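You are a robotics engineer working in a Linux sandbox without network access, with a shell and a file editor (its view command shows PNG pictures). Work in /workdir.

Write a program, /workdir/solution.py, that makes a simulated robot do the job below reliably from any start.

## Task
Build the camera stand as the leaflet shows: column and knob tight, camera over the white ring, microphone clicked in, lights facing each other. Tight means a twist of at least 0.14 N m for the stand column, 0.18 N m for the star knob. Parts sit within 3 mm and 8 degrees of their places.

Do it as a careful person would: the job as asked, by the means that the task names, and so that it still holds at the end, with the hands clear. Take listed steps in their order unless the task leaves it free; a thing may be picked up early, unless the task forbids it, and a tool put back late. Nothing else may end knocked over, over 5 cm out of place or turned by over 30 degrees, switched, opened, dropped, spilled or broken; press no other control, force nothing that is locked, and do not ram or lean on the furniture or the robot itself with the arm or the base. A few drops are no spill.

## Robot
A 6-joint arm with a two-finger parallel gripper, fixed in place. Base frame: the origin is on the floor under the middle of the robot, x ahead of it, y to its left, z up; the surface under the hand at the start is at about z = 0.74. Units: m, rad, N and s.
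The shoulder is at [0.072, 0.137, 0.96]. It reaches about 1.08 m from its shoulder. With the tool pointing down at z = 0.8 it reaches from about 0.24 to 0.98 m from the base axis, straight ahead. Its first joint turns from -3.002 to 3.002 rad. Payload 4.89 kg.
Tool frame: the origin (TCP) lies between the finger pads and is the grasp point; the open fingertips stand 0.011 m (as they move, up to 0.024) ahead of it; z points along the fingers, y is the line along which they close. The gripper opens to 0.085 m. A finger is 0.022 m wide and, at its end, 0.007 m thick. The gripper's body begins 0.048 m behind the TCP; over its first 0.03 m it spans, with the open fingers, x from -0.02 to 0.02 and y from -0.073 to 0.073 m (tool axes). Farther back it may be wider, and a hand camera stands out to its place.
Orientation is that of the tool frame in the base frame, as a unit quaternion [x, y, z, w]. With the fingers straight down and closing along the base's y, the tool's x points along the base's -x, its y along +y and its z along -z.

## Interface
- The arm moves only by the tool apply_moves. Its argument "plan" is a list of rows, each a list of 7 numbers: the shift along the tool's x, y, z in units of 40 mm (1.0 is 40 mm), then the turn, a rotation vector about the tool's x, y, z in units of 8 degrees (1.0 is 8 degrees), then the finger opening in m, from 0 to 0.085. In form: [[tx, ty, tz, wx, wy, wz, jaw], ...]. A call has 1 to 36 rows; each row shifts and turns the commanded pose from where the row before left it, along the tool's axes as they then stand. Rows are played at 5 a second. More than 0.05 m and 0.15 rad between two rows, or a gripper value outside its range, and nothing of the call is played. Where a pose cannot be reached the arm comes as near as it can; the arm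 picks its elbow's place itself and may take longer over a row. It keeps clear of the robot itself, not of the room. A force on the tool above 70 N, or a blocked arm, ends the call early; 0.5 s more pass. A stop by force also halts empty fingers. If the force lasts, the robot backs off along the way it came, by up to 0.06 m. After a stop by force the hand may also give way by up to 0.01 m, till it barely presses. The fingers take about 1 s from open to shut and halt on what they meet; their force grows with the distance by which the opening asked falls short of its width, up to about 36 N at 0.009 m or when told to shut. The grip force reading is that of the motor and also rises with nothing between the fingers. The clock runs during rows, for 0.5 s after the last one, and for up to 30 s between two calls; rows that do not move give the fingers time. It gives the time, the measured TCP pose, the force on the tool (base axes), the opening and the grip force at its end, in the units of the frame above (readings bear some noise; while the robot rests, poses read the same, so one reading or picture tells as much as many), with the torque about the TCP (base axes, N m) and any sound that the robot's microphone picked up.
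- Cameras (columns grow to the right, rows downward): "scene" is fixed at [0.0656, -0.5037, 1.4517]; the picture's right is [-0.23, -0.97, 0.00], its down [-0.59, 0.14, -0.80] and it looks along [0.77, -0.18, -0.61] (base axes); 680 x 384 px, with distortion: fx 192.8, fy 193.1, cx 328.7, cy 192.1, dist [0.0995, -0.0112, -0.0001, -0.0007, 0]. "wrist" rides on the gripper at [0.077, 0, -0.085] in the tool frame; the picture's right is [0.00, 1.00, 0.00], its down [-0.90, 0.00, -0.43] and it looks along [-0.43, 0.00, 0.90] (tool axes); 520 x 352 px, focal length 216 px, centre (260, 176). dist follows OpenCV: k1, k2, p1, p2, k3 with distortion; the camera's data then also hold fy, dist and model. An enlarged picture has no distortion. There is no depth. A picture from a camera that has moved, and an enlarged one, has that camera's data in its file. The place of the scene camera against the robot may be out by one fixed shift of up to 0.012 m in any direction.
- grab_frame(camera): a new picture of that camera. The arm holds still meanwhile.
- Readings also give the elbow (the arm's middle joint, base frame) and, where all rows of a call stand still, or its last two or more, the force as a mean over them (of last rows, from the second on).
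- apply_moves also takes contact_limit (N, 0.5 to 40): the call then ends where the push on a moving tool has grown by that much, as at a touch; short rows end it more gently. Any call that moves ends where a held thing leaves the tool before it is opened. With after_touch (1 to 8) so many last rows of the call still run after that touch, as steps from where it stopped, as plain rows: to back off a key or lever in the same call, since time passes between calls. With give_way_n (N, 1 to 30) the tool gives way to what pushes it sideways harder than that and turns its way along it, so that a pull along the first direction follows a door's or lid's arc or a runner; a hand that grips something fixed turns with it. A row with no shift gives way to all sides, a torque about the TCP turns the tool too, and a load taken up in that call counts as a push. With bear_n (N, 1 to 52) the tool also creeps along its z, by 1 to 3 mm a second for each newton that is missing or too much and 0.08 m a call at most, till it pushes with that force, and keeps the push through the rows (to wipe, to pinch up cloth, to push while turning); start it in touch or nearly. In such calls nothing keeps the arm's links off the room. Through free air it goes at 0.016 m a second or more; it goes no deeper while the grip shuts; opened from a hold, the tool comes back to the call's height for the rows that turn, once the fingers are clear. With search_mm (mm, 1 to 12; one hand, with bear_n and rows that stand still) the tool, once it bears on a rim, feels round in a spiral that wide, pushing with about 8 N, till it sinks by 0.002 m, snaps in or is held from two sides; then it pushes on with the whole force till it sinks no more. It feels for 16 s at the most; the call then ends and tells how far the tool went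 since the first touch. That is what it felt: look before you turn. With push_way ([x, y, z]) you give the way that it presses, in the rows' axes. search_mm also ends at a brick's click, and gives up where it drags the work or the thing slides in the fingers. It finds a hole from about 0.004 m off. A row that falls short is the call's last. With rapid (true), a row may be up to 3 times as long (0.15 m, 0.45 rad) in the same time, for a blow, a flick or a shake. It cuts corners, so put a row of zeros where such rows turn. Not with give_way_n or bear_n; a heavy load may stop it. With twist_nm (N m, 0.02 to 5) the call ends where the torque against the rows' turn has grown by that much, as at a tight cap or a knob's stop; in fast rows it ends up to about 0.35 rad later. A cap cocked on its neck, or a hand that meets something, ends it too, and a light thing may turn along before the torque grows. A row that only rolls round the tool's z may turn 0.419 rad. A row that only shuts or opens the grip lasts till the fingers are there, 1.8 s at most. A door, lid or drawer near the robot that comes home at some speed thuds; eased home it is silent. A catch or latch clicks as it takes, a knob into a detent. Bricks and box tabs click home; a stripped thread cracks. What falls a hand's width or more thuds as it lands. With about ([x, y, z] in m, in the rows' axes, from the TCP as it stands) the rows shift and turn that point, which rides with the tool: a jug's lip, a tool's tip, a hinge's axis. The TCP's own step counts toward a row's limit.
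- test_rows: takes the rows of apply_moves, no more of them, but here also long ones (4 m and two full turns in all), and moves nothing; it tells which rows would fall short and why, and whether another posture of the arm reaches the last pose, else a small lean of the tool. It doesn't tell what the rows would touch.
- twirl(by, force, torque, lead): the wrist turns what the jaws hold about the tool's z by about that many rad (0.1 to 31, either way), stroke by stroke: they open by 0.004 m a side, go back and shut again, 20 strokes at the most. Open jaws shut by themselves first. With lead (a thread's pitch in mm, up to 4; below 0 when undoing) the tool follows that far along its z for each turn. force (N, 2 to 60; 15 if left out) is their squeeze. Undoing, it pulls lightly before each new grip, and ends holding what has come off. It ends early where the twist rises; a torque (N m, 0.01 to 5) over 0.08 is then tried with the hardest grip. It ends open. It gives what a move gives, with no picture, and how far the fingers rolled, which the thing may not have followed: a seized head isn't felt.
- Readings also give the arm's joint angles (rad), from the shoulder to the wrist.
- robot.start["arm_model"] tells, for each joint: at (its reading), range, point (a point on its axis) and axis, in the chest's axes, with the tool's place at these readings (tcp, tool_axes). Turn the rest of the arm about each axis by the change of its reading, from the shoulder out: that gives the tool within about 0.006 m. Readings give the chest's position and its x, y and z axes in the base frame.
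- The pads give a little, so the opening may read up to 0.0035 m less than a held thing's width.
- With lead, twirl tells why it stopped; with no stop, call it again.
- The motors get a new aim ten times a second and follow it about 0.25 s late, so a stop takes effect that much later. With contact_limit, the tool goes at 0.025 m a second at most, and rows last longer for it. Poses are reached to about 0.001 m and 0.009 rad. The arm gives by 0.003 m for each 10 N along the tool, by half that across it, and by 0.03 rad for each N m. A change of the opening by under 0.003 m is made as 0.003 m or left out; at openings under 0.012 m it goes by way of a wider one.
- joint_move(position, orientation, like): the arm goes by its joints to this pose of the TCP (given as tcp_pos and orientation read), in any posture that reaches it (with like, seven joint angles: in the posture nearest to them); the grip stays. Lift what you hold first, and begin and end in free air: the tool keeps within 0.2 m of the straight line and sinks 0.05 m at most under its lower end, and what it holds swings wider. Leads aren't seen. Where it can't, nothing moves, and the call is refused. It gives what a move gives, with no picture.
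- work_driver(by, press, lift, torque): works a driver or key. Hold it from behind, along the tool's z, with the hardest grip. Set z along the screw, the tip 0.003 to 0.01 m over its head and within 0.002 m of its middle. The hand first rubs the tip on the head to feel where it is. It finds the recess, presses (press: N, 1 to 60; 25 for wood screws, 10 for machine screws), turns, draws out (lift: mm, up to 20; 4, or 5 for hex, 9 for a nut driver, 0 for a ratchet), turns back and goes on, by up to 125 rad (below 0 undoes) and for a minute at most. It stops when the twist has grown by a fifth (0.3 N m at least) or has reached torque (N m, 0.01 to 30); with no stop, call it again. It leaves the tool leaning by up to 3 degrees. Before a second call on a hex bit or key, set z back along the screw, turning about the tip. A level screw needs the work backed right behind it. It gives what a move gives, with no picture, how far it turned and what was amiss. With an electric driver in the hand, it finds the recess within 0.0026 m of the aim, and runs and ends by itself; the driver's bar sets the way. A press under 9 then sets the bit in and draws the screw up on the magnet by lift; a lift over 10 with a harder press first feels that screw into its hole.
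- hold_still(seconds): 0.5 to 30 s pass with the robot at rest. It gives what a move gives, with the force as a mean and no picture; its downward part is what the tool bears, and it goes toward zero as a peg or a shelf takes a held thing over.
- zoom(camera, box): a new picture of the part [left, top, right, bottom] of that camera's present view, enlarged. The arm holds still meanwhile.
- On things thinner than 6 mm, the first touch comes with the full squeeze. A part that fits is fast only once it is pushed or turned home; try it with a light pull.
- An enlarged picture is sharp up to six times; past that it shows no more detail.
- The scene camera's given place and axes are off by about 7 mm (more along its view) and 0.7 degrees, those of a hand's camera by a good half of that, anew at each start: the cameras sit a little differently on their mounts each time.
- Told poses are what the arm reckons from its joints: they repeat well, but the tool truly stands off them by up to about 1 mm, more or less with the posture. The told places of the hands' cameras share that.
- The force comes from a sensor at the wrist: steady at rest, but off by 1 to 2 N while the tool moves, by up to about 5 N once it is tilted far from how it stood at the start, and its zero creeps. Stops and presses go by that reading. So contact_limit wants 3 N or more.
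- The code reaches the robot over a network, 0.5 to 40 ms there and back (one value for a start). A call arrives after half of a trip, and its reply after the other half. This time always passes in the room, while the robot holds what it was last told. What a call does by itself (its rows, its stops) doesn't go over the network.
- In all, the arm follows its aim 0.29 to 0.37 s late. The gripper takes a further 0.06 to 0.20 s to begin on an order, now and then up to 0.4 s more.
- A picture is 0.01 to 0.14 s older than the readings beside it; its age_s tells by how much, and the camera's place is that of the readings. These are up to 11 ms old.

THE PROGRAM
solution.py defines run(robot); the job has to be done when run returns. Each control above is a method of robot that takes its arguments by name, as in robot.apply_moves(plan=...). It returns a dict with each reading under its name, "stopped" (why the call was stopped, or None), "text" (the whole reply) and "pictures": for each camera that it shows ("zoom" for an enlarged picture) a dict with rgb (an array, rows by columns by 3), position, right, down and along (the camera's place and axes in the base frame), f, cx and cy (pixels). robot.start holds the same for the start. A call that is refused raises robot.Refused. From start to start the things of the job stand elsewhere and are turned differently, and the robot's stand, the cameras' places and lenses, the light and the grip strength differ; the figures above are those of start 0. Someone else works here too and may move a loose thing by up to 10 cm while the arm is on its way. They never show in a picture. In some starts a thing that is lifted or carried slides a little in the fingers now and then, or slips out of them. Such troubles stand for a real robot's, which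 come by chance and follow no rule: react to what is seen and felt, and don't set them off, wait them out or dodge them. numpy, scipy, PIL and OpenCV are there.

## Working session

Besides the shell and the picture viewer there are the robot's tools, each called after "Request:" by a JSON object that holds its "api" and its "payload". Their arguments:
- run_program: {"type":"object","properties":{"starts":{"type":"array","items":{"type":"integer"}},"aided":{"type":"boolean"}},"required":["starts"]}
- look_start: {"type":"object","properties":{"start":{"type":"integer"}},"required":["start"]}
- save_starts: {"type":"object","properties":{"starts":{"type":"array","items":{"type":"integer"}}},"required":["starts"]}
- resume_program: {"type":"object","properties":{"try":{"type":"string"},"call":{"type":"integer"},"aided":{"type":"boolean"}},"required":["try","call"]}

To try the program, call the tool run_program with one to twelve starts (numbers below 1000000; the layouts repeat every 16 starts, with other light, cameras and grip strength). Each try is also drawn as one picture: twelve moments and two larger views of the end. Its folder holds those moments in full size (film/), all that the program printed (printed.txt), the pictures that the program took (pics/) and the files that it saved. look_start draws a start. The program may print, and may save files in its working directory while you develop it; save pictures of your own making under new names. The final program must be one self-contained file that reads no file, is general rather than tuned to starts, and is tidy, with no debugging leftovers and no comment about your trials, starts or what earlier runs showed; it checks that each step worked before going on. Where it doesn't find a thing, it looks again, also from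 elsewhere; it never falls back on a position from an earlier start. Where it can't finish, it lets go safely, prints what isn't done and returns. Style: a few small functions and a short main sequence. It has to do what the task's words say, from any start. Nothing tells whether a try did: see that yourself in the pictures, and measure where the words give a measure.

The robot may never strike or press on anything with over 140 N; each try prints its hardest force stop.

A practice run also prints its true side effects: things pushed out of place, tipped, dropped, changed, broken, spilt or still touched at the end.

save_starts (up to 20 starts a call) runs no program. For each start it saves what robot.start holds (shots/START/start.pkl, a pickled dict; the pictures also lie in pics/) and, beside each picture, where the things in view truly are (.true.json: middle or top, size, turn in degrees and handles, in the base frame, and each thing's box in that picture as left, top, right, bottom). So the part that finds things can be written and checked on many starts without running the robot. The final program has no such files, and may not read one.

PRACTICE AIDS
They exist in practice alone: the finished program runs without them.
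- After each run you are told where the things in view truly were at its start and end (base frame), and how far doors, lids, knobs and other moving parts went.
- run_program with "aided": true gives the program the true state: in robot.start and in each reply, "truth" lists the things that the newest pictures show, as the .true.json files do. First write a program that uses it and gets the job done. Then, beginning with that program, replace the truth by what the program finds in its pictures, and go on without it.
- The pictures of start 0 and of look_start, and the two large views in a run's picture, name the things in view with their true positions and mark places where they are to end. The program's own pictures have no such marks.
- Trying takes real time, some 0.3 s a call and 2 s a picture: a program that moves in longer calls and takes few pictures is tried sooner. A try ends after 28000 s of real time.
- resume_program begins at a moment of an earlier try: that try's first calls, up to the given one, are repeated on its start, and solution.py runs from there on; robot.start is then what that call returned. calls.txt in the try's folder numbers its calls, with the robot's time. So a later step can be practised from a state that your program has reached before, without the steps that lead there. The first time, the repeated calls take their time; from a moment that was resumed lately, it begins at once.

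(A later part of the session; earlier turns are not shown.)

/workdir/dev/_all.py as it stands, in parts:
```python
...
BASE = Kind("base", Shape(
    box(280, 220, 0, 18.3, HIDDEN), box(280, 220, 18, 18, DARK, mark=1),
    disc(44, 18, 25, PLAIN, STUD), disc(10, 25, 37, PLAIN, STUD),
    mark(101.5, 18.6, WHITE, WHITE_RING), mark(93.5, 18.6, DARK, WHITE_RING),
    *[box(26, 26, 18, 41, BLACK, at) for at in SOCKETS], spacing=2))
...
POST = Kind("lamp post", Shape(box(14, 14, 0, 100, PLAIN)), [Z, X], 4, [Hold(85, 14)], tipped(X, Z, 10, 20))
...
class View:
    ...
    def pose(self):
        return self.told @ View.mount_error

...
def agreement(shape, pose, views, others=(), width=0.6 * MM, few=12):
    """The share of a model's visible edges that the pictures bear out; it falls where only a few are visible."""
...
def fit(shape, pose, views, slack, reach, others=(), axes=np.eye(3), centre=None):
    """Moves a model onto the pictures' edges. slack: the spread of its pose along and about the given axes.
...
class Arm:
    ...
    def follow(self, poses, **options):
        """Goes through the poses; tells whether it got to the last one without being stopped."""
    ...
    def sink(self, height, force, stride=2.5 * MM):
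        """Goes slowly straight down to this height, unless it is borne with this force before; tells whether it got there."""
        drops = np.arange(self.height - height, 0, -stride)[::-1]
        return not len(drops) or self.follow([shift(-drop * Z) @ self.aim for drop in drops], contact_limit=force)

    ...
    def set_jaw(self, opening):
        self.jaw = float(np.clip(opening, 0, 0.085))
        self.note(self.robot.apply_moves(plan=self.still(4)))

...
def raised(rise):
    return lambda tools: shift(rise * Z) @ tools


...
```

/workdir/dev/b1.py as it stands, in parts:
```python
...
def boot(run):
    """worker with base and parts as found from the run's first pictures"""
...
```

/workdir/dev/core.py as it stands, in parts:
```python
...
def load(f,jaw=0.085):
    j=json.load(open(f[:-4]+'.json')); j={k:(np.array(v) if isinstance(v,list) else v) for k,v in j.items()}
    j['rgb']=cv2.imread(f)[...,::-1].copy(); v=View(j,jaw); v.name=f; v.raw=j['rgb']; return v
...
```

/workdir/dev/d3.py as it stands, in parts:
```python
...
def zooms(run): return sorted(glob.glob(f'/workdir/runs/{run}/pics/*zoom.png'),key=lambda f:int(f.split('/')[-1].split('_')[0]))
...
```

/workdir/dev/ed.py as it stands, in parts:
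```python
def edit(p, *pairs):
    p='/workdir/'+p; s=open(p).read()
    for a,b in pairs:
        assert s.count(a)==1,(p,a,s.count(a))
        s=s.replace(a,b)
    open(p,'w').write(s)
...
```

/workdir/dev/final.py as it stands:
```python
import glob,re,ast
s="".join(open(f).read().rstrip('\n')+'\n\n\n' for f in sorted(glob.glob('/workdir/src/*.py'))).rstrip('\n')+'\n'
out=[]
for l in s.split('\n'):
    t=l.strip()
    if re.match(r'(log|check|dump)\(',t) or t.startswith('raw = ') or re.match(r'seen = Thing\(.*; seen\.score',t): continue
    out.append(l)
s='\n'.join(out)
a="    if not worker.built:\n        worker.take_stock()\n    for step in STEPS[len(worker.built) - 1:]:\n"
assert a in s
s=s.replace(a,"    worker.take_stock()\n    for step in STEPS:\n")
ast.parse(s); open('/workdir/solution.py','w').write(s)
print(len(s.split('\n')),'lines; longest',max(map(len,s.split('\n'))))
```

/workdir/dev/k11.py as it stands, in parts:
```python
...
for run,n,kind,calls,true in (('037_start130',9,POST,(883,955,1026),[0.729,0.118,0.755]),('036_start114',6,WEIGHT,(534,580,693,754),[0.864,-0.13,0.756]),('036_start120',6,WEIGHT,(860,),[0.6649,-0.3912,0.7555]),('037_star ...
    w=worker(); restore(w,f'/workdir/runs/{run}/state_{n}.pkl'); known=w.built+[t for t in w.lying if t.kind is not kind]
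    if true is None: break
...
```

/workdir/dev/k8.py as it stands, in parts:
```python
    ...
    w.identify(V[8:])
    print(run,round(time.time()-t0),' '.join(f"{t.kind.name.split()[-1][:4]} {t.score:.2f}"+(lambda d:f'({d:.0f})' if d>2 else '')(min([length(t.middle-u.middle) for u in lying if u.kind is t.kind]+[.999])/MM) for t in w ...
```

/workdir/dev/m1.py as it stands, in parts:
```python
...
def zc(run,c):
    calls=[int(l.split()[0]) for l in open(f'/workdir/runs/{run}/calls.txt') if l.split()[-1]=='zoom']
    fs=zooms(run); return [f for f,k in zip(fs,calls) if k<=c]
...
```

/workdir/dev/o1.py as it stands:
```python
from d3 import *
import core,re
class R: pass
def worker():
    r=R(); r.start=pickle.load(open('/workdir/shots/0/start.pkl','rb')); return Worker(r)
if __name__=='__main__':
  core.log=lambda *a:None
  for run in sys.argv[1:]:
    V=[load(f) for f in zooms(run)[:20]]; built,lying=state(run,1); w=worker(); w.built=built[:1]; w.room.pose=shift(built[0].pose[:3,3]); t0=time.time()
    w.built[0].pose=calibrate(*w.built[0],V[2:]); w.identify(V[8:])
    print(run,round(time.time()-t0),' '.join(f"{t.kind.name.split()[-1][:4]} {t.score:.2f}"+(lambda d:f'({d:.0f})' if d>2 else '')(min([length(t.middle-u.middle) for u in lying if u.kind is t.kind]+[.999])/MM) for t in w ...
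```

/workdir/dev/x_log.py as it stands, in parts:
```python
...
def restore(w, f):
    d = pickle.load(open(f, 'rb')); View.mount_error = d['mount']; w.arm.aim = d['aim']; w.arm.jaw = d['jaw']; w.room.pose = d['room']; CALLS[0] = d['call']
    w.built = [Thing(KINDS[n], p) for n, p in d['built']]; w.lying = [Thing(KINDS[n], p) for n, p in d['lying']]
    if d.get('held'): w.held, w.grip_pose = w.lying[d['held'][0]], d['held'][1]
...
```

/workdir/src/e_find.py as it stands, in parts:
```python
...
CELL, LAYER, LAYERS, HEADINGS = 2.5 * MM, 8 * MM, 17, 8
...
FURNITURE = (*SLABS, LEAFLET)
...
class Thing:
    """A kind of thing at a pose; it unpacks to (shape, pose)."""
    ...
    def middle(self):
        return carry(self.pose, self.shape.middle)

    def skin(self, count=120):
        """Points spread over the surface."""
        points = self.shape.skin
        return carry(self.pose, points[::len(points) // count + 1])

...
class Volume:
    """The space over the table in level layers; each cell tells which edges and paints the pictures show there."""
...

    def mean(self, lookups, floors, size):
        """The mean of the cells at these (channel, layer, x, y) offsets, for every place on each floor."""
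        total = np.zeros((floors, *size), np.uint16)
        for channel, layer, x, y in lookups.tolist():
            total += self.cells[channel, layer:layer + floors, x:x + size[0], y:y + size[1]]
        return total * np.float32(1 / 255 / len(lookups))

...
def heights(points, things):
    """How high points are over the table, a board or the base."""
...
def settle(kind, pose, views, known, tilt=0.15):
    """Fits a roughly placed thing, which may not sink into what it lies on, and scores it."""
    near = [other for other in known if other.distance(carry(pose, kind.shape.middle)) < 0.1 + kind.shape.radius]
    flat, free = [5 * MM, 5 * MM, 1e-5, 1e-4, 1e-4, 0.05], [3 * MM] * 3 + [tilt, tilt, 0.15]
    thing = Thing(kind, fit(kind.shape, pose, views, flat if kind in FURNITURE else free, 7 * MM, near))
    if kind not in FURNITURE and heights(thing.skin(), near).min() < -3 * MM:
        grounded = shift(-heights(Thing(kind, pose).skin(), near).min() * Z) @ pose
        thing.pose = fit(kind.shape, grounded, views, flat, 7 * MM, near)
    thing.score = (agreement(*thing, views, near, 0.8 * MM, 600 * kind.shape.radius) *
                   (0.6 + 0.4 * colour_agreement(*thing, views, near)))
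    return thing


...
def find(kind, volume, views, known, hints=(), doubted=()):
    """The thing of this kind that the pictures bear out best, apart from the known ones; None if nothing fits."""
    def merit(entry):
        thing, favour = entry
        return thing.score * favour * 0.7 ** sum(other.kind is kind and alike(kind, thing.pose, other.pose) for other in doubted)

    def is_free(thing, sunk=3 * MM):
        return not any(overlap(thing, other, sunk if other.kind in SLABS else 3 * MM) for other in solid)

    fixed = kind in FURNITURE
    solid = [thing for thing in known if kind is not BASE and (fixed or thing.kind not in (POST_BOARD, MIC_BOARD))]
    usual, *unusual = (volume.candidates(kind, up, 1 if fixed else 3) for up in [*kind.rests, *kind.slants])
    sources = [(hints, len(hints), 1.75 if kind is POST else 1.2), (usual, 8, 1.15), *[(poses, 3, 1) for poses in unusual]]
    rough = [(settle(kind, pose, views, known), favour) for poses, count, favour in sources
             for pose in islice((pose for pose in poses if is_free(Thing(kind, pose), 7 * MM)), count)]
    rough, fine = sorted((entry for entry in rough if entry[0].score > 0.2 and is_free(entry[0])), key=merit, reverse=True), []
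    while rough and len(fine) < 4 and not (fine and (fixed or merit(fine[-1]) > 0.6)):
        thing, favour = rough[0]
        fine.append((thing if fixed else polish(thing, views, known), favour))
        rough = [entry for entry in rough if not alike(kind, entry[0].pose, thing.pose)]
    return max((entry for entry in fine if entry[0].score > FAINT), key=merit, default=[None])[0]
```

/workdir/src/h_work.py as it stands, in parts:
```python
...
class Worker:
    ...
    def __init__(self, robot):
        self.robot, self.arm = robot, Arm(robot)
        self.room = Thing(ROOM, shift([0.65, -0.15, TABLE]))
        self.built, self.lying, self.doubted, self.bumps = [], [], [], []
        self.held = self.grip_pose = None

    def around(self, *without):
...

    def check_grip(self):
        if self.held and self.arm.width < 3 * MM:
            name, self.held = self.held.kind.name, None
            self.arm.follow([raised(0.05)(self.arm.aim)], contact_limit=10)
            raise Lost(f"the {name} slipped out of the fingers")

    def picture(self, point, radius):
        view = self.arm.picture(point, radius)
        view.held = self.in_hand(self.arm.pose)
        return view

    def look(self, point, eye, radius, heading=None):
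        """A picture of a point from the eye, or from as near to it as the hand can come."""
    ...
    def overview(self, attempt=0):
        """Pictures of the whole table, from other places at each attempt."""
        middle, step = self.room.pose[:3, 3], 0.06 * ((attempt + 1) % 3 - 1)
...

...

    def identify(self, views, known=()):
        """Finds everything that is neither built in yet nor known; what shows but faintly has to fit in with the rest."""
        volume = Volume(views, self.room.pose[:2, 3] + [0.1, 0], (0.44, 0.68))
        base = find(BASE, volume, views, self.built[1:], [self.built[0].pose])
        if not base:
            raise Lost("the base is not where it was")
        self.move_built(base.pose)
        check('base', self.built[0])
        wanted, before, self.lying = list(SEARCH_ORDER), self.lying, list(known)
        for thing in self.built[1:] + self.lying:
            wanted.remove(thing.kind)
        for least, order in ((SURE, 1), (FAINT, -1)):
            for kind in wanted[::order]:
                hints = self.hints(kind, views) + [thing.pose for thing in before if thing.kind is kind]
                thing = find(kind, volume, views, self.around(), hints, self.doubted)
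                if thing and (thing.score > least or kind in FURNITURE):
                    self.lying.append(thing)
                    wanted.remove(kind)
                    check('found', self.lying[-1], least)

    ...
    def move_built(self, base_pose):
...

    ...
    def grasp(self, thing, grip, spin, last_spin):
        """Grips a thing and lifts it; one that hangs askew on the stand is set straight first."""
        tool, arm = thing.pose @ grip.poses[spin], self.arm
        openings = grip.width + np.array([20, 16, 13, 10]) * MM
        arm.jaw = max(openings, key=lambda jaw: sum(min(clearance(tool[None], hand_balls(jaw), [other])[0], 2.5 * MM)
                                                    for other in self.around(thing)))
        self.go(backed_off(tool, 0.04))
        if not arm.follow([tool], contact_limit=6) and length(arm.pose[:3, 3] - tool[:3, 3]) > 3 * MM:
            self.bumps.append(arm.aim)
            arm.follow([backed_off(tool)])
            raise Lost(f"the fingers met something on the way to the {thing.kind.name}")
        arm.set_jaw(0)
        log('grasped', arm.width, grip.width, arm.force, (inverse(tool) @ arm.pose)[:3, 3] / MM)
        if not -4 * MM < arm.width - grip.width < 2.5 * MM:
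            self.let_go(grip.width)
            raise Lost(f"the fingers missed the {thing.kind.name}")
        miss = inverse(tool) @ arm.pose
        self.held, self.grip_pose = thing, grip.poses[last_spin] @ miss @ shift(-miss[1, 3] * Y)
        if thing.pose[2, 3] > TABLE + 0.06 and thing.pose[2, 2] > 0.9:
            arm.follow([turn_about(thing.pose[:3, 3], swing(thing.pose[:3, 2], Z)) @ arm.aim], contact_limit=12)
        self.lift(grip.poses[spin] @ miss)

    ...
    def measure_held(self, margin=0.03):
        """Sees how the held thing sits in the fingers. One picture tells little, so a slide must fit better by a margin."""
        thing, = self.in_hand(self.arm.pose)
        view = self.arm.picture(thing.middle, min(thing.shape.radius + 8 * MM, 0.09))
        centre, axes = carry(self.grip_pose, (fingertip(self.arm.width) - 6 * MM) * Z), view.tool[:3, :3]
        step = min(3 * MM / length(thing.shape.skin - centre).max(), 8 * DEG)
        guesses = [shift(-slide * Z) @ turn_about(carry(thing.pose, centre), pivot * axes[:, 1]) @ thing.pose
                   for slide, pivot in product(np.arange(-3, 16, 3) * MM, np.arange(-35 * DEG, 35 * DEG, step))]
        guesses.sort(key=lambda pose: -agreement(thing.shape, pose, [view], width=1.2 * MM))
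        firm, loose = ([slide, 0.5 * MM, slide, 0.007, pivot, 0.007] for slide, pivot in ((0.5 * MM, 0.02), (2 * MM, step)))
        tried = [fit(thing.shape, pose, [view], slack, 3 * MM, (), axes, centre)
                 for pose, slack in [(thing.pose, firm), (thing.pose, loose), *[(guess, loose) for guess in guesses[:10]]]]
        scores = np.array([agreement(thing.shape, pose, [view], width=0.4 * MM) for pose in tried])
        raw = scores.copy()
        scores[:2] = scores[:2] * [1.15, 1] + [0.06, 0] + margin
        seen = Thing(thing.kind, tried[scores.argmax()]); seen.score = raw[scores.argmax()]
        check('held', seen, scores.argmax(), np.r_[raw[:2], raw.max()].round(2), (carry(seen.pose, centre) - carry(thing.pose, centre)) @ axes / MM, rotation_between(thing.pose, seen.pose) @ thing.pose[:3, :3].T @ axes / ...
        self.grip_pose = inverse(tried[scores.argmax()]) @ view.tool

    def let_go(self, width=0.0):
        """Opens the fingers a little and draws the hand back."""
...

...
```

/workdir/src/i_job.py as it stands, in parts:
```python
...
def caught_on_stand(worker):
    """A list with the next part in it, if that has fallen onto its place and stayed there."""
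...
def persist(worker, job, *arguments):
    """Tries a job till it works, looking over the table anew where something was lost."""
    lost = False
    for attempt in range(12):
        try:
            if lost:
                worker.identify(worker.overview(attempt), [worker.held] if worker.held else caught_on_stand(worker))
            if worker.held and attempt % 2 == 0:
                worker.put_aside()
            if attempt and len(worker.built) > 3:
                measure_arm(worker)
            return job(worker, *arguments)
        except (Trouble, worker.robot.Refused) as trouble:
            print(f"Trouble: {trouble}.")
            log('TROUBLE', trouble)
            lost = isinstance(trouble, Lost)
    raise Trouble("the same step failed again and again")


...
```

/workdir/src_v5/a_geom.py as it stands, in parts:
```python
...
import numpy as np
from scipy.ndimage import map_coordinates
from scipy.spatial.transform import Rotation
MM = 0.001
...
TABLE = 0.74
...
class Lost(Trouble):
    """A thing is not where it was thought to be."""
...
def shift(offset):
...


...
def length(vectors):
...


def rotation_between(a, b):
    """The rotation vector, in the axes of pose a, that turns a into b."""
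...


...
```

```bash
cd /workdir/dev; python3 - <<'E'
from ed import *
edit('src/e_find.py',
('''    def mean(self, lookups, floors, size):
''','''    def edges(self):
        """A copy of the cells' edges, widened by a cell."""
        return maximum_filter(self.cells[:HEADINGS].astype(np.uint8), (1, 1, 2, 2))

    def forget(self, edges):
        """Takes out these edges of an earlier time, which leaves what has come or moved since."""
        for cells, old in zip(self.cells, edges):
            cells -= np.minimum(cells, old)

    def mean(self, lookups, floors, size):
'''),
('''    thing = Thing(kind, fit(kind.shape, pose, views, flat if kind in FURNITURE else free, 7 * MM, near))
    if kind not in FURNITURE and heights(thing.skin(), near).min() < -3 * MM:
''','''    thing = Thing(kind, fit(kind.shape, pose, views, flat if kind in FURNITURE else free, 7 * MM, near))
    if kind in FURNITURE:
        close = fit(kind.shape, pose, views, flat, 2.5 * MM, near)
        thing.pose = max((thing.pose, close), key=lambda other: agreement(kind.shape, other, views, near))
    elif heights(thing.skin(), near).min() < -3 * MM:
'''),
('''    sources = [(hints, len(hints), 1.75 if kind is POST else 1.2), (usual, 8, 1.15), *[(poses, 3, 1) for poses in unusual]]
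''','''    sources = [(hints, len(hints), 1.75 if kind is POST else 1.2), (usual, 8, 1.15),
               *[(poses, max(3, 12 // len(unusual)), 1) for poses in unusual]]
'''))
edit('src/a_geom.py',('import map_coordinates','import map_coordinates, maximum_filter'))
edit('src/h_work.py',
('''        self.held = self.grip_pose = None
''','''        self.held = self.grip_pose = self.grip_width = self.first_edges = None
'''),
('''    def identify(self, views, known=()):
        """Finds everything that is neither built in yet nor known; what shows but faintly has to fit in with the rest."""
        volume = Volume(views, self.room.pose[:2, 3] + [0.1, 0], (0.44, 0.68))
        base = find(BASE, volume, views, self.built[1:], [self.built[0].pose])
        if not base:
            raise Lost("the base is not where it was")
        self.move_built(base.pose)
''','''    def identify(self, views, known=(), changes_only=False):
        """Finds everything that is neither built in yet nor known; what shows but faintly has to fit in with the rest."""
        volume = Volume(views, self.room.pose[:2, 3] + [0.1, 0], (0.44, 0.68))
        if self.first_edges is None:
            self.first_edges = volume.edges()
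        elif changes_only:
            volume.forget(self.first_edges)
        base, *mounted = self.built
        found = find(BASE, volume, views, mounted, [base.pose])
        if found and agreement(*found, views, mounted) > agreement(*base, views, mounted) + 0.05:
            self.move_built(found.pose)
'''),
('''    def check_grip(self):
        if self.held and self.arm.width < 3 * MM:
            name, self.held = self.held.kind.name, None
            self.arm.follow([raised(0.05)(self.arm.aim)], contact_limit=10)
            raise Lost(f"the {name} slipped out of the fingers")
''','''    def check_grip(self):
        """Notices a slip; a thing that only hangs on by a thinner part is set down on the spot."""
        if self.held and self.arm.width < self.grip_width - 5.5 * MM:
            name = self.held.kind.name
            self.arm.set_jaw(0)
            if self.arm.width > 3 * MM:
                self.arm.sink(TABLE, 4)
                self.let_go()
            self.held = None
            self.arm.follow([raised(0.05)(self.arm.aim)], contact_limit=10)
            raise Lost(f"the {name} slipped out of the fingers")
'''),
('''        self.held, self.grip_pose = thing, grip.poses[last_spin] @ miss @ shift(-miss[1, 3] * Y)
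''','''        self.held, self.grip_width, self.grip_pose = thing, arm.width, grip.poses[last_spin] @ miss @ shift(-miss[1, 3] * Y)
'''),
('''        scores[:2] = scores[:2] * [1.15, 1] + [0.06, 0] + margin
''','''        scores -= [0.22 * length(rotation_between(thing.pose, pose)) for pose in tried]
        scores[:2] = scores[:2] * [1.15, 1] + [0.06, 0] + margin
'''))
edit('src/i_job.py',
('''                worker.identify(worker.overview(attempt), [worker.held] if worker.held else caught_on_stand(worker))
''','''                views = worker.overview(attempt)
                worker.identify(views, [worker.held] if worker.held else caught_on_stand(worker), attempt % 3 != 0)
'''))
E
grep -n "held, w.grip_pose" x_log.py; cat mem1.py; cat > k12.py <<'E'
from b1 import *
import core,resource
core.log=lambda *a:None
run,n,calls=sys.argv[1],int(sys.argv[2]),list(map(int,sys.argv[3:]))
w=boot(run) if n==0 else worker()
if n:
    restore(w,f'/workdir/runs/{run}/state_{n}.pkl'); w.first_edges=Volume([load(f) for f in zooms(run)[8:20]],w.room.pose[:2,3]+[.1,0],(.44,.68)).edges()
show=lambda t0,old:print(run,round(time.time()-t0),'s',resource.getrusage(0).ru_maxrss//1000,'MB',' '.join(f"{t.kind.name.split()[-1][:4]} {t.score:.2f}"+(lambda d:f'({d:.0f} {t.middle.round(3)})' if d>3 else '')(min([length(t.middle-u.middle) for u in old if u.kind is t.kind]+[.999])/MM) for t in w.lying),flush=True)
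if not n: show(time.time(),w.lying); print(w.built[0].pose[:3,3])
for c in calls:
    old=w.lying; t0=time.time(); w.identify([load(f,0.0 if c==calls[0] else .085) for f in zc(run,c)[-15:-3]],(),True); show(t0,old); w.lying=old
E
(python3 k12.py 037_start131 0 > /tmp/a.txt 2>&1;  python3 k12.py 036_start114 6 534 580 >> /tmp/a.txt 2>&1 ) & (python3 k12.py 037_start130 9 883 955 > /tmp/b.txt 2>&1; python3 k12.py 036_start112 3 320 >> /tmp/b.txt 2>&1); wait; cat /tmp/a.txt /tmp/b.txt
```

```text
29:    if d.get('held'): w.held, w.grip_pose = w.lying[d['held'][0]], d['held'][1]
from b1 import *
import resource,tracemalloc
run='034_start112'
V=[load(z) for z in zooms(run)[:20]]; w=worker()
def rss(t): print(t,resource.getrusage(0).ru_maxrss//1024,'MB',round(time.process_time(),1))
rss('start')
b=find(BASE,Volume(V[:2],(0.68,-0.1),(0.42,0.6)),V[:2],[])[0]; rss('base')
vol=Volume(V[8:],b.pose[:2,3]+[.1,0],(.44,.68)); rss('vol')
find(ARM,vol,V[8:],[b]); rss('arm')
list(black_rods(V[8:],b.pose[:3,3],.23,[b])); rss('rods')
037_start131 0 s 344 MB boar 0.00 boar 0.00 leaf 0.00 arm 0.00 colu 0.00 came 0.00 ligh 0.00 ligh 0.00 knob 0.00 coll 0.00 coun 0.00 post 0.00 post 0.00 wash 0.00 micr 0.00
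[ 0.5764 -0.1348  0.74  ]
036_start114 71 s 354 MB boar 0.68 boar 0.54 leaf 0.58 came 0.62 ligh 0.61 ligh 0.58 micr 0.60 coun 0.45(553 [ 0.864 -0.13   0.757]) post 0.47 post 0.41
036_start114 66 s 354 MB boar 0.67 boar 0.50 leaf 0.50 came 0.56 ligh 0.67 ligh 0.63 micr 0.52 coun 0.44(552 [ 0.864 -0.13   0.757]) post 0.50 post 0.48
037_start130 53 s 353 MB boar 0.70 boar 0.57 leaf 0.57 ligh 0.60 ligh 0.63(11 [0.7   0.046 0.777]) post 0.44 post 0.50(67 [0.729 0.116 0.756])
037_start130 44 s 358 MB boar 0.66 boar 0.57 leaf 0.50 ligh 0.68 ligh 0.70(11 [0.701 0.046 0.776]) post 0.48 post 0.30
036_start112 95 s 346 MB boar 0.72 boar 0.56 leaf 0.59 arm 0.80(513 [0.72  0.037 0.764]) came 0.73 ligh 0.65 ligh 0.62 knob 0.70 micr 0.57(7 [ 0.789 -0.247  0.76 ]) wash 0.76 coun 0.62 post 0.51 post 0.48
```

```bash
cd /workdir/dev; sed -i "s/if d.get('held'): w.held, w.grip_pose = w.lying\[d\['held'\]\[0\]\], d\['held'\]\[1\]/if d.get('held'): w.held, w.grip_pose, w.grip_width = w.lying[d['held'][0]], d['held'][1], w.arm.width/" x_log.py; python3 -c "
from b1 import *
w=boot('037_start131')
for t in w.lying: print(t.kind.name,t.middle.round(3),end='; ')
"; cd ..; python3 dev/final.py; python3 -m pyflakes solution.py 2>&1 | head; grep -n -E "log\(|check\(|dump\(|raw|pickle|open\(" solution.py; cp solution.py final_v2.py
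```

```text
cream board [ 0.612 -0.439  0.75 ]; white board [0.612 0.16  0.754]; leaflet [ 0.994 -0.281  0.86 ]; camera arm [ 0.615 -0.584  0.762]; stand column [0.625 0.215 0.763]; cube camera [ 0.725 -0.404  0.771]; film light [0.523 0.288 0.776]; film light [0.674 0.283 0.774]; star knob [ 0.538 -0.349  0.765]; stop collar [0.67  0.134 0.755]; counterweight [ 0.553 -0.444  0.759]; lamp post [0.727 0.24  0.8  ]; lamp post [0.727 0.181 0.799]; brass washer [0.788 0.242 0.748]; microphone [ 0.889 -0.356  0.751]; 1596 lines; longest 132
python3.13: No module named pyflakes
403:    """For each model edge: the offset of the picture's edge that it is drawn to, and the weight of that."""
1294:        """Opens the fingers a little and draws the hand back."""
1574:def withdraw(worker):
1595:        withdraw(worker)
```

Request:
{"api": "run_program", "payload": {"starts": [200,201,202,203,204,205,206,207,208,209,210,211], "aided": false}}

```text
start 200: the program ran to its end; ended at 1363 s after 651 calls; force stops 0; side effects: none; picture: runs/038_start200/film.png
truly, at the start (base frame, m): camera stand base middle [0.674, -0.252, 0.76], turned 12.0 degrees; stop collar middle [0.652, -0.017, 0.756], turned 88.0 degrees; camera arm middle [0.709, -0.687, 0.764], turned 55.0 degrees; brass washer middle [0.883, -0.018, 0.75], turned 137.0 degrees; counterweight middle [0.638, -0.441, 0.759], turned -95.0 degrees; cube camera middle [0.79, -0.492, 0.77], turned 166.0 degrees; lamp post middle [0.828, 0.14, 0.798], turned -90.0 degrees; film light middle [0.857, 0.207, 0.768], turned -170.0 degrees; lamp post middle [0.828, 0.08, 0.798], turned -90.0 degrees; film light middle [0.75, 0.174, 0.776], turned 48.0 degrees; stand column middle [0.679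, 0.14, 0.763], turned 82.0 degrees; star knob middle [0.707, -0.537, 0.763], turned 174.0 degrees; microphone middle [0.842, -0.542, 0.759], turned -23.0 degrees; white parts board middle [0.713, 0.06, 0.754], turned -90.0 degrees
truly, at the end (base frame, m): camera stand base middle [0.674, -0.252, 0.76], turned 12.0 degrees; stop collar middle [0.658, -0.184, 0.903], turned 111.0 degrees; camera arm middle [0.665, -0.21, 0.928], turned 12.0 degrees; brass washer middle [0.659, -0.183, 0.933], turned 125.0 degrees; counterweight middle [0.644, -0.115, 0.936], turned -130.0 degrees; cube camera middle [0.684, -0.296, 0.929], turned -168.0 degrees; lamp post middle [0.571, -0.321, 0.809], turned -78.0 degrees; film light middle [0.572, -0.321, 0.871], turned 102.0 degrees; lamp post middle [0.796, -0.271, 0.809], turned -168.0 degrees; film light middle [0.795, -0.272, 0.871], turned -77.0 degrees; stand column middle [0.659, -0.184, 0.857], turned 90.0 degrees; star knob middle [0.659, -0.184, 0.953], turned 96.0 degrees; microphone middle [0.672, -0.242, 0.958], turned 170.0 degrees; white parts board middle [0.713, 0.06, 0.754], turned -90.0 degrees
truly, parts that move: door lever turns from 0 (shut) to 40 (open) degrees: -0 at the start, -0 to -0 on the way, -0 at the end
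The camera stand is built.

start 201: the program ran to its end; ended at 1557 s after 714 calls; force stops 0; side effects: none; picture: runs/038_start201/film.png
truly, at the start (base frame, m): camera stand base middle [0.559, -0.197, 0.76], turned -173.0 degrees; stop collar middle [0.475, 0.217, 0.756], turned -10.0 degrees; camera arm middle [0.581, -0.631, 0.764], turned 174.0 degrees; brass washer middle [0.722, 0.204, 0.752], turned -1.0 degrees; counterweight middle [0.481, -0.585, 0.759], turned 139.0 degrees; cube camera middle [0.741, -0.445, 0.762], turned -134.0 degrees; lamp post middle [0.681, 0.192, 0.798], turned -92.0 degrees; film light middle [0.614, 0.137, 0.776], turned -6.0 degrees; lamp post middle [0.679, 0.132, 0.798], turned -92.0 degrees; film light middle [0.528, 0.32, 0.754], turned 172.0 degrees; stand column middle [0.704, 0.094, 0.763], turned 100.0 degrees; star knob middle [0.561, -0.407, 0.763], turned 21.0 degrees; microphone middle [0.69, -0.506, 0.759], turned 17.0 degrees; white parts board middle [0.563, 0.116, 0.754], turned -92.0 degrees; blue napkin middle [0.598, 0.433, 0.758], its own corners [[0.7, 0.484, 0.741], [0.643, 0.392, 0.741], [0.638, 0.376, 0.749], [0.523, 0.533, 0.743]], 25% lying open
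truly, at the end (base frame, m): camera stand base middle [0.559, -0.197, 0.76], turned -173.0 degrees; stop collar middle [0.567, -0.267, 0.903], turned 15.0 degrees; camera arm middle [0.563, -0.239, 0.928], turned -173.0 degrees; brass washer middle [0.567, -0.267, 0.933], turned 14.0 degrees; counterweight middle [0.574, -0.337, 0.936], turned 161.0 degrees; cube camera middle [0.553, -0.152, 0.929], turned 6.0 degrees; lamp post middle [0.668, -0.139, 0.809], turned -174.0 degrees; film light middle [0.44, -0.165, 0.871], turned 97.0 degrees; lamp post middle [0.439, -0.166, 0.809], turned -83.0 degrees; film light middle [0.667, -0.14, 0.871], turned -83.0 degrees; stand column middle [0.567, -0.266, 0.857], turned 74.0 degrees; star knob middle [0.567, -0.266, 0.953], turned 1.0 degrees; microphone middle [0.56, -0.207, 0.958], turned 42.0 degrees; white parts board middle [0.563, 0.116, 0.754], turned -92.0 degrees
Trouble: the cube camera slipped out of the fingers.
The camera stand is built.

start 202: the program ran to its end; ended at 1345 s after 637 calls; force stops 0; side effects: none; picture: runs/038_start202/film.png
truly, at the start (base frame, m): camera stand base middle [0.75, -0.14, 0.76], turned -93.0 degrees; stop collar middle [0.943, 0.181, 0.752], turned -139.0 degrees; camera arm middle [0.818, -0.576, 0.764], turned 89.0 degrees; brass washer middle [0.731, 0.116, 0.752], turned -118.0 degrees; counterweight middle [0.752, -0.435, 0.759], turned 111.0 degrees; cube camera middle [0.895, -0.439, 0.77], turned -10.0 degrees; lamp post middle [0.878, 0.24, 0.798], turned -90.0 degrees; film light middle [0.782, 0.27, 0.776], turned 28.0 degrees; lamp post middle [0.878, 0.18, 0.798], turned -90.0 degrees; film light middle [0.925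, 0.277, 0.776], turned 112.0 degrees; stand column middle [0.665, 0.178, 0.763], turned 70.0 degrees; star knob middle [0.644, -0.386, 0.763], turned 140.0 degrees; microphone middle [0.817, -0.369, 0.759], turned 7.0 degrees; door lever middle [0.539, 0.672, 1.021], turned to -0.0 degrees (shut 0.0, open 40.0); door middle [0.25, 0.672, 0.999], turned to 0.0 degrees (shut 0.0, open 100.0); blue napkin middle [0.798, 0.483, 0.759], its own corners [[0.9, 0.534, 0.741], [0.843, 0.442, 0.741], [0.838, 0.427, 0.749], [0.723, 0.583, 0.743]], 25% lying open
truly, at the end (base frame, m): camera stand base middle [0.75, -0.14, 0.76], turned -93.0 degrees; stop collar middle [0.82, -0.144, 0.903], turned -161.0 degrees; camera arm middle [0.793, -0.142, 0.928], turned -93.0 degrees; brass washer middle [0.82, -0.143, 0.933], turned -117.0 degrees; counterweight middle [0.89, -0.147, 0.936], turned 139.0 degrees; cube camera middle [0.705, -0.137, 0.929], turned -3.0 degrees; lamp post middle [0.711, -0.023, 0.809], turned -93.0 degrees; film light middle [0.698, -0.251, 0.871], turned 177.0 degrees; lamp post middle [0.698, -0.252, 0.809], turned -93.0 degrees; film light middle [0.711, -0.023, 0.871], turned -3.0 degrees; stand column middle [0.82, -0.143, 0.857], turned -167.0 degrees; star knob middle [0.82, -0.143, 0.953], turned 89.0 degrees; microphone middle [0.76, -0.14, 0.958], turned 109.0 degrees
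truly, parts that move: door lever turns from 0 (shut) to 40 (open) degrees: -0 at the start, -0 to -0 on the way, -0 at the end; door turns from 0 (shut) to 100 (open) degrees: 0 at the start, 0 to 0 on the way, 0 at the end
The camera stand is built.

start 203: the program ran to its end; ended at 1583 s after 701 calls; force stops 0; side effects: none; picture: runs/038_start203/film.png
truly, at the start (base frame, m): camera stand base middle [0.695, -0.189, 0.76], turned -95.0 degrees; stop collar middle [0.694, 0.054, 0.756], turned -77.0 degrees; camera arm middle [0.737, -0.646, 0.763], turned 119.0 degrees; brass washer middle [0.688, 0.257, 0.744], turned -66.0 degrees; counterweight middle [0.677, -0.455, 0.759], turned 116.0 degrees; cube camera middle [0.807, -0.484, 0.77], turned 178.0 degrees; lamp post middle [0.828, 0.19, 0.798], turned -90.0 degrees; film light middle [0.864, 0.306, 0.767], turned 159.0 degrees; lamp post middle [0.828, 0.13, 0.798], turned -90.0 degrees; film light middle [0.655, 0.119, 0.776], turned -76.0 degrees; stand column middle [0.776, 0.191, 0.763], turned 70.0 degrees; star knob middle [0.709, -0.529, 0.763], turned 115.0 degrees; microphone middle [0.871, -0.493, 0.759], turned 146.0 degrees; cream parts board middle [0.71, -0.493, 0.75], turned -88.0 degrees
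truly, at the end (base frame, m): camera stand base middle [0.695, -0.189, 0.76], turned -95.0 degrees; stop collar middle [0.764, -0.195, 0.903], turned -73.0 degrees; camera arm middle [0.737, -0.193, 0.928], turned -95.0 degrees; brass washer middle [0.765, -0.195, 0.933], turned -13.0 degrees; counterweight middle [0.834, -0.201, 0.936], turned 142.0 degrees; cube camera middle [0.65, -0.184, 0.929], turned 175.0 degrees; lamp post middle [0.66, -0.07, 0.809], turned -95.0 degrees; film light middle [0.659, -0.071, 0.871], turned -5.0 degrees; lamp post middle [0.64, -0.3, 0.809], turned -95.0 degrees; film light middle [0.64, -0.299, 0.871], turned 175.0 degrees; stand column middle [0.764, -0.195, 0.857], turned -123.0 degrees; star knob middle [0.764, -0.195, 0.953], turned 16.0 degrees; microphone middle [0.705, -0.19, 0.958], turned 4.0 degrees
truly, parts that move: door lever turns from 0 (shut) to 40 (open) degrees: -0 at the start, -0 to -0 on the way, -0 at the end
Trouble: the fingers missed the brass washer.
The camera stand is built.

start 204: the program ran to its end; ended at 1795 s after 822 calls; force stops 0; side effects: none; picture: runs/038_start204/film.png
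truly, at the start (base frame, m): camera stand base middle [0.606, -0.073, 0.76], turned -169.0 degrees; stop collar middle [0.71, 0.304, 0.756], turned -91.0 degrees; camera arm middle [0.661, -0.525, 0.764], turned -117.0 degrees; brass washer middle [0.837, 0.231, 0.749], turned -65.0 degrees; counterweight middle [0.489, -0.392, 0.756], turned -67.0 degrees; cube camera middle [0.714, -0.298, 0.77], turned 84.0 degrees; lamp post middle [0.778, 0.29, 0.798], turned -90.0 degrees; film light middle [0.871, 0.28, 0.754], turned -94.0 degrees; lamp post middle [0.778, 0.23, 0.798], turned -90.0 degrees; film light middle [0.573, 0.215, 0.776], turned 47.0 degrees; stand column middle [0.681, 0.21, 0.763], turned -89.0 degrees; star knob middle [0.643, -0.367, 0.763], turned -121.0 degrees; microphone middle [0.881, -0.382, 0.751], turned 147.0 degrees; white parts board middle [0.663, 0.21, 0.754], turned -90.0 degrees
truly, at the end (base frame, m): camera stand base middle [0.607, -0.073, 0.76], turned -169.0 degrees; stop collar middle [0.619, -0.142, 0.903], turned -53.0 degrees; camera arm middle [0.614, -0.115, 0.928], turned -169.0 degrees; brass washer middle [0.62, -0.142, 0.933], turned -54.0 degrees; counterweight middle [0.633, -0.211, 0.936], turned -87.0 degrees; cube camera middle [0.598, -0.03, 0.929], turned 101.0 degrees; lamp post middle [0.712, -0.008, 0.809], turned -169.0 degrees; film light middle [0.711, -0.008, 0.871], turned -79.0 degrees; lamp post middle [0.486, -0.05, 0.809], turned -79.0 degrees; film light middle [0.486, -0.05, 0.871], turned 101.0 degrees; stand column middle [0.62, -0.142, 0.857], turned 86.0 degrees; star knob middle [0.62, -0.142, 0.953], turned 174.0 degrees; microphone middle [0.608, -0.083, 0.958], turned -6.0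 degrees
Trouble: the stop collar slipped out of the fingers.
Trouble: the film light slipped out of the fingers.
The camera stand is built.

start 205: the program ran to its end; ended at 1243 s after 586 calls; force stops 0; side effects: none; picture: runs/038_start205/film.png
truly, at the start (base frame, m): camera stand base middle [0.645, -0.098, 0.76], turned -90.0 degrees; stop collar middle [0.846, 0.201, 0.748], turned -144.0 degrees; camera arm middle [0.738, -0.498, 0.765], turned -61.0 degrees; brass washer middle [0.582, 0.142, 0.752], turned 29.0 degrees; counterweight middle [0.572, -0.462, 0.759], turned -107.0 degrees; cube camera middle [0.719, -0.299, 0.77], turned -61.0 degrees; lamp post middle [0.777, 0.268, 0.798], turned -91.0 degrees; film light middle [0.672, 0.16, 0.776], turned -2.0 degrees; lamp post middle [0.776, 0.208, 0.798], turned -91.0 degrees; film light middle [0.616, 0.264, 0.776], turned 16.0 degrees; stand column middle [0.72, 0.227, 0.763], turned -78.0 degrees; star knob middle [0.826, -0.258, 0.763], turned -158.0 degrees; microphone middle [0.777, -0.363, 0.759], turned 148.0 degrees; white parts board middle [0.661, 0.189, 0.754], turned -91.0 degrees
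truly, at the end (base frame, m): camera stand base middle [0.645, -0.099, 0.76], turned -90.0 degrees; stop collar middle [0.715, -0.099, 0.903], turned -129.0 degrees; camera arm middle [0.688, -0.099, 0.928], turned -90.0 degrees; brass washer middle [0.715, -0.099, 0.933], turned 23.0 degrees; counterweight middle [0.785, -0.099, 0.936], turned -67.0 degrees; cube camera middle [0.6, -0.099, 0.929], turned -90.0 degrees; lamp post middle [0.6, -0.214, 0.809], turned -90.0 degrees; film light middle [0.6, -0.213, 0.871], turned -179.0 degrees; lamp post middle [0.599, 0.016, 0.809], turned -90.0 degrees; film light middle [0.599, 0.015, 0.871], turned 1.0 degrees; stand column middle [0.715, -0.098, 0.857], turned -60.0 degrees; star knob middle [0.715, -0.098, 0.953], turned 94.0 degrees; microphone middle [0.655, -0.099, 0.958], turned -39.0 degrees
truly, parts that move: door lever turns from 0 (shut) to 40 (open) degrees: -0 at the start, -0 to -0 on the way, -0 at the end
The camera stand is built.

start 206: the program ran to its end; ended at 1394 s after 659 calls; force stops 0; side effects: none; picture: runs/038_start206/film.png
truly, at the start (base frame, m): camera stand base middle [0.599, -0.13, 0.76], turned -92.0 degrees; stop collar middle [0.787, 0.231, 0.753], turned -108.0 degrees; camera arm middle [0.67, -0.579, 0.764], turned 120.0 degrees; brass washer middle [0.648, 0.085, 0.752], turned -18.0 degrees; counterweight middle [0.486, -0.408, 0.759], turned -179.0 degrees; cube camera middle [0.725, -0.437, 0.77], turned -50.0 degrees; lamp post middle [0.728, 0.24, 0.798], turned -90.0 degrees; film light middle [0.669, 0.181, 0.776], turned 149.0 degrees; lamp post middle [0.728, 0.18, 0.798], turned -90.0 degrees; film light middle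 [0.584, 0.345, 0.754], turned -1.0 degrees; stand column middle [0.595, 0.114, 0.763], turned 173.0 degrees; star knob middle [0.587, -0.367, 0.763], turned -111.0 degrees; microphone middle [0.691, -0.366, 0.759], turned 69.0 degrees; cream parts board middle [0.613, -0.44, 0.75], turned -90.0 degrees
truly, at the end (base frame, m): camera stand base middle [0.599, -0.13, 0.76], turned -92.0 degrees; stop collar middle [0.669, -0.133, 0.903], turned -115.0 degrees; camera arm middle [0.642, -0.132, 0.928], turned -92.0 degrees; brass washer middle [0.669, -0.133, 0.933], turned -25.0 degrees; counterweight middle [0.74, -0.136, 0.936], turned -151.0 degrees; cube camera middle [0.555, -0.129, 0.929], turned -2.0 degrees; lamp post middle [0.558, -0.014, 0.809], turned -92.0 degrees; film light middle [0.551, -0.243, 0.871], turned 178.0 degrees; lamp post middle [0.55, -0.244, 0.809], turned -92.0 degrees; film light middle [0.558, -0.015, 0.871], turned -1.0 degrees; stand column middle [0.669, -0.133, 0.857], turned -166.0 degrees; star knob middle [0.669, -0.133, 0.953], turned -136.0 degrees; microphone middle [0.609, -0.13, 0.958], turned 116.0 degrees
The camera stand is built.

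start 207: the program ran to its end; ended at 1347 s after 613 calls; force stops 0; side effects: none; picture: runs/038_start207/film.png
truly, at the start (base frame, m): camera stand base middle [0.654, -0.064, 0.76], turned 178.0 degrees; camera arm middle [0.766, -0.517, 0.765], turned -64.0 degrees; brass washer middle [0.879, 0.29, 0.75], turned 28.0 degrees; counterweight middle [0.565, -0.396, 0.759], turned 173.0 degrees; cube camera middle [0.764, -0.292, 0.77], turned -42.0 degrees; lamp post middle [0.823, 0.288, 0.798], turned -90.0 degrees; film light middle [0.716, 0.191, 0.776], turned 165.0 degrees; lamp post middle [0.823, 0.228, 0.798], turned -90.0 degrees; film light middle [0.71, 0.286, 0.776], turned 74.0 degrees; stand column middle [0.928, 0.383, 0.755], turned -65.0 degrees; star knob middle [0.698, -0.347, 0.763], turned -1.0 degrees; microphone middle [0.825, -0.399, 0.759], turned -120.0 degrees; cream parts board middle [0.722, -0.392, 0.75], turned -87.0 degrees
truly, at the end (base frame, m): camera stand base middle [0.655, -0.064, 0.76], turned 178.0 degrees; stop collar middle [0.652, -0.134, 0.903], turned 155.0 degrees; camera arm middle [0.654, -0.107, 0.928], turned 177.0 degrees; brass washer middle [0.652, -0.134, 0.933], turned 53.0 degrees; counterweight middle [0.649, -0.204, 0.936], turned 170.0 degrees; cube camera middle [0.659, -0.019, 0.929], turned -3.0 degrees; lamp post middle [0.542, -0.015, 0.809], turned -92.0 degrees; film light middle [0.771, -0.024, 0.871], turned -93.0 degrees; lamp post middle [0.772, -0.023, 0.809], turned 178.0 degrees; film light middle [0.542, -0.015, 0.871], turned 88.0 degrees; stand column middle [0.652, -0.134, 0.857], turned 27.0 degrees; star knob middle [0.652, -0.134, 0.953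], turned -28.0 degrees; microphone middle [0.655, -0.074, 0.958], turned 47.0 degrees
The camera stand is built.

start 208: the program ran to its end; ended at 1478 s after 698 calls; force stops 0; side effects: none; picture: runs/038_start208/film.png
truly, at the start (base frame, m): camera stand base middle [0.679, -0.032, 0.76], turned -89.0 degrees; stop collar middle [0.745, 0.22, 0.756], turned -70.0 degrees; camera arm middle [0.781, -0.473, 0.764], turned 127.0 degrees; brass washer middle [0.663, 0.364, 0.752], turned 53.0 degrees; counterweight middle [0.587, -0.415, 0.759], turned 12.0 degrees; cube camera middle [0.804, -0.336, 0.77], turned -7.0 degrees; lamp post middle [0.828, 0.34, 0.798], turned -90.0 degrees; film light middle [0.653, 0.266, 0.776], turned -117.0 degrees; lamp post middle [0.828, 0.28, 0.798], turned -90.0 degrees; film light middle [0.898, 0.185, 0.768], turned -42.0 degrees; stand column middle [0.711, 0.358, 0.763], turned -1.0 degrees; star knob middle [0.641, -0.337, 0.763], turned -18.0 degrees; microphone middle [0.795, -0.247, 0.759], turned 95.0 degrees; cream parts board middle [0.712, -0.332, 0.75], turned -91.0 degrees; white parts board middle [0.713, 0.26, 0.754], turned -90.0 degrees
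truly, at the end (base frame, m): camera stand base middle [0.678, -0.032, 0.76], turned -89.0 degrees; stop collar middle [0.748, -0.031, 0.903], turned -55.0 degrees; camera arm middle [0.721, -0.031, 0.928], turned -90.0 degrees; brass washer middle [0.749, -0.031, 0.933], turned 54.0 degrees; counterweight middle [0.819, -0.031, 0.936], turned 42.0 degrees; cube camera middle [0.633, -0.033, 0.929], turned 90.0 degrees; lamp post middle [0.632, 0.082, 0.809], turned -90.0 degrees; film light middle [0.635, -0.147, 0.871], turned -179.0 degrees; lamp post middle [0.635, -0.147, 0.809], turned -90.0 degrees; film light middle [0.632, 0.082, 0.871], turned 1.0 degrees; stand column middle [0.748, -0.031, 0.857], turned -97.0 degrees; star knob middle [0.748, -0.031, 0.953], turned -80.0 degrees; microphone middle [0.689, -0.032, 0.958], turned -114.0 degrees
Trouble: the cube camera slipped out of the fingers.
The camera stand is built.

start 209: the program ran to its end; ended at 2552 s after 1137 calls; force stops 0; side effects: none; picture: runs/038_start209/film.png
truly, at the start (base frame, m): camera stand base middle [0.58, -0.139, 0.76], turned -83.0 degrees; stop collar middle [0.796, 0.074, 0.748], turned 54.0 degrees; camera arm middle [0.624, -0.599, 0.763], turned 10.0 degrees; brass washer middle [0.661, 0.113, 0.752], turned -32.0 degrees; counterweight middle [0.47, -0.434, 0.759], turned 113.0 degrees; cube camera middle [0.801, -0.353, 0.764], turned 69.0 degrees; lamp post middle [0.728, 0.24, 0.798], turned -90.0 degrees; film light middle [0.674, 0.245, 0.776], turned 159.0 degrees; lamp post middle [0.728, 0.18, 0.798], turned -90.0 degrees; film light middle [0.525, 0.269, 0.776], turned -121.0 degrees; stand column middle [0.574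, 0.163, 0.763], turned -3.0 degrees; star knob middle [0.526, -0.344, 0.763], turned -154.0 degrees; microphone middle [0.701, -0.388, 0.759], turned -177.0 degrees; white parts board middle [0.613, 0.16, 0.754], turned -90.0 degrees; blue napkin middle [0.648, 0.483, 0.759], its own corners [[0.75, 0.534, 0.741], [0.693, 0.442, 0.741], [0.688, 0.427, 0.749], [0.573, 0.583, 0.743]], 25% lying open
truly, at the end (base frame, m): camera stand base middle [0.58, -0.139, 0.76], turned -83.0 degrees; stop collar middle [0.649, -0.131, 0.903], turned 47.0 degrees; camera arm middle [0.623, -0.134, 0.928], turned -84.0 degrees; brass washer middle [0.65, -0.131, 0.933], turned -30.0 degrees; counterweight middle [0.719, -0.123, 0.936], turned -151.0 degrees; cube camera middle [0.536, -0.144, 0.929], turned 6.0 degrees; lamp post middle [0.549, -0.259, 0.809], turned -83.0 degrees; film light middle [0.549, -0.258, 0.871], turned -173.0 degrees; lamp post middle [0.522, -0.031, 0.809], turned -83.0 degrees; film light middle [0.522, -0.032, 0.871], turned 6.0 degrees; stand column middle [0.65, -0.131, 0.857], turned 10.0 degrees; star knob middle [0.65, -0.131, 0.953], turned 156.0 degrees; microphone middle [0.59, -0.138, 0.958], turned 16.0 degrees
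Trouble: the brass washer slipped out of the fingers.
Trouble: the brass washer slipped out of the fingers.
Trouble: the brass washer slipped out of the fingers.
Trouble: the counterweight slipped out of the fingers.
Trouble: the counterweight is not where it was.
Trouble: the counterweight is not where it was.
Trouble: the counterweight is not where it was.
Trouble: the film light slipped out of the fingers.
The camera stand is built.

start 210: the program ran to its end; ended at 1311 s after 606 calls; force stops 0; side effects: none; picture: runs/038_start210/film.png
truly, at the start (base frame, m): camera stand base middle [0.622, -0.193, 0.76], turned -87.0 degrees; stop collar middle [0.589, 0.04, 0.756], turned 8.0 degrees; camera arm middle [0.665, -0.56, 0.765], turned -90.0 degrees; brass washer middle [0.688, 0.245, 0.751], turned 91.0 degrees; counterweight middle [0.632, -0.631, 0.756], turned 94.0 degrees; cube camera middle [0.703, -0.474, 0.77], turned 120.0 degrees; lamp post middle [0.778, 0.19, 0.798], turned -90.0 degrees; film light middle [0.676, 0.126, 0.776], turned 58.0 degrees; lamp post middle [0.778, 0.13, 0.798], turned -90.0 degrees; film light middle [0.71, 0.042, 0.776], turned 82.0 degrees; stand column middle [0.61, 0.098, 0.763], turned 117.0 degrees; star knob middle [0.563, -0.442, 0.763], turned 61.0 degrees; microphone middle [0.798, -0.506, 0.759], turned 33.0 degrees; white parts board middle [0.663, 0.11, 0.754], turned -90.0 degrees
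truly, at the end (base frame, m): camera stand base middle [0.623, -0.193, 0.76], turned -87.0 degrees; stop collar middle [0.693, -0.19, 0.903], turned 26.0 degrees; camera arm middle [0.666, -0.191, 0.928], turned -87.0 degrees; brass washer middle [0.693, -0.19, 0.933], turned -12.0 degrees; counterweight middle [0.763, -0.187, 0.936], turned 172.0 degrees; cube camera middle [0.579, -0.195, 0.929], turned -177.0 degrees; lamp post middle [0.572, -0.081, 0.809], turned -87.0 degrees; film light middle [0.573, -0.082, 0.871], turned 3.0 degrees; lamp post middle [0.584, -0.31, 0.809], turned 3.0 degrees; film light middle [0.584, -0.309, 0.871], turned -177.0 degrees; stand column middle [0.693, -0.19, 0.857], turned 169.0 degrees; star knob middle [0.693, -0.19, 0.953], turned -25.0 degrees; microphone middle [0.633, -0.193, 0.958], turned -10.0 degrees
The camera stand is built.

start 211: the program ran to its end; ended at 1340 s after 633 calls; force stops 0; side effects: none; picture: runs/038_start211/film.png
truly, at the start (base frame, m): camera stand base middle [0.576, -0.135, 0.76], turned -89.0 degrees; stop collar middle [0.67, 0.133, 0.756], turned 38.0 degrees; camera arm middle [0.616, -0.585, 0.762], turned 101.0 degrees; brass washer middle [0.788, 0.242, 0.749], turned -119.0 degrees; counterweight middle [0.553, -0.445, 0.759], turned -23.0 degrees; cube camera middle [0.726, -0.405, 0.77], turned 1.0 degrees; lamp post middle [0.728, 0.24, 0.798], turned -90.0 degrees; film light middle [0.674, 0.283, 0.776], turned -62.0 degrees; lamp post middle [0.728, 0.18, 0.798], turned -90.0 degrees; film light middle [0.523, 0.287, 0.776], turned 161.0 degrees; stand column middle [0.625, 0.215, 0.763], turned -28.0 degrees; star knob middle [0.537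, -0.352, 0.763], turned -175.0 degrees; microphone middle [0.89, -0.358, 0.751], turned 178.0 degrees; white parts board middle [0.613, 0.16, 0.754], turned -90.0 degrees
truly, at the end (base frame, m): camera stand base middle [0.577, -0.135, 0.76], turned -89.0 degrees; stop collar middle [0.647, -0.134, 0.903], turned 41.0 degrees; camera arm middle [0.62, -0.135, 0.928], turned -88.0 degrees; brass washer middle [0.647, -0.134, 0.933], turned -126.0 degrees; counterweight middle [0.717, -0.132, 0.936], turned 9.0 degrees; cube camera middle [0.532, -0.138, 0.929], turned 1.0 degrees; lamp post middle [0.534, -0.251, 0.809], turned -89.0 degrees; film light middle [0.53, -0.022, 0.871], turned 1.0 degrees; lamp post middle [0.529, -0.021, 0.809], turned -89.0 degrees; film light middle [0.534, -0.25, 0.871], turned -179.0 degrees; stand column middle [0.647, -0.134, 0.857], turned 32.0 degrees; star knob middle [0.647, -0.134, 0.953], turned 120.0 degrees; microphone middle [0.587, -0.136, 0.958], turned -29.0 degrees
The camera stand is built.
```

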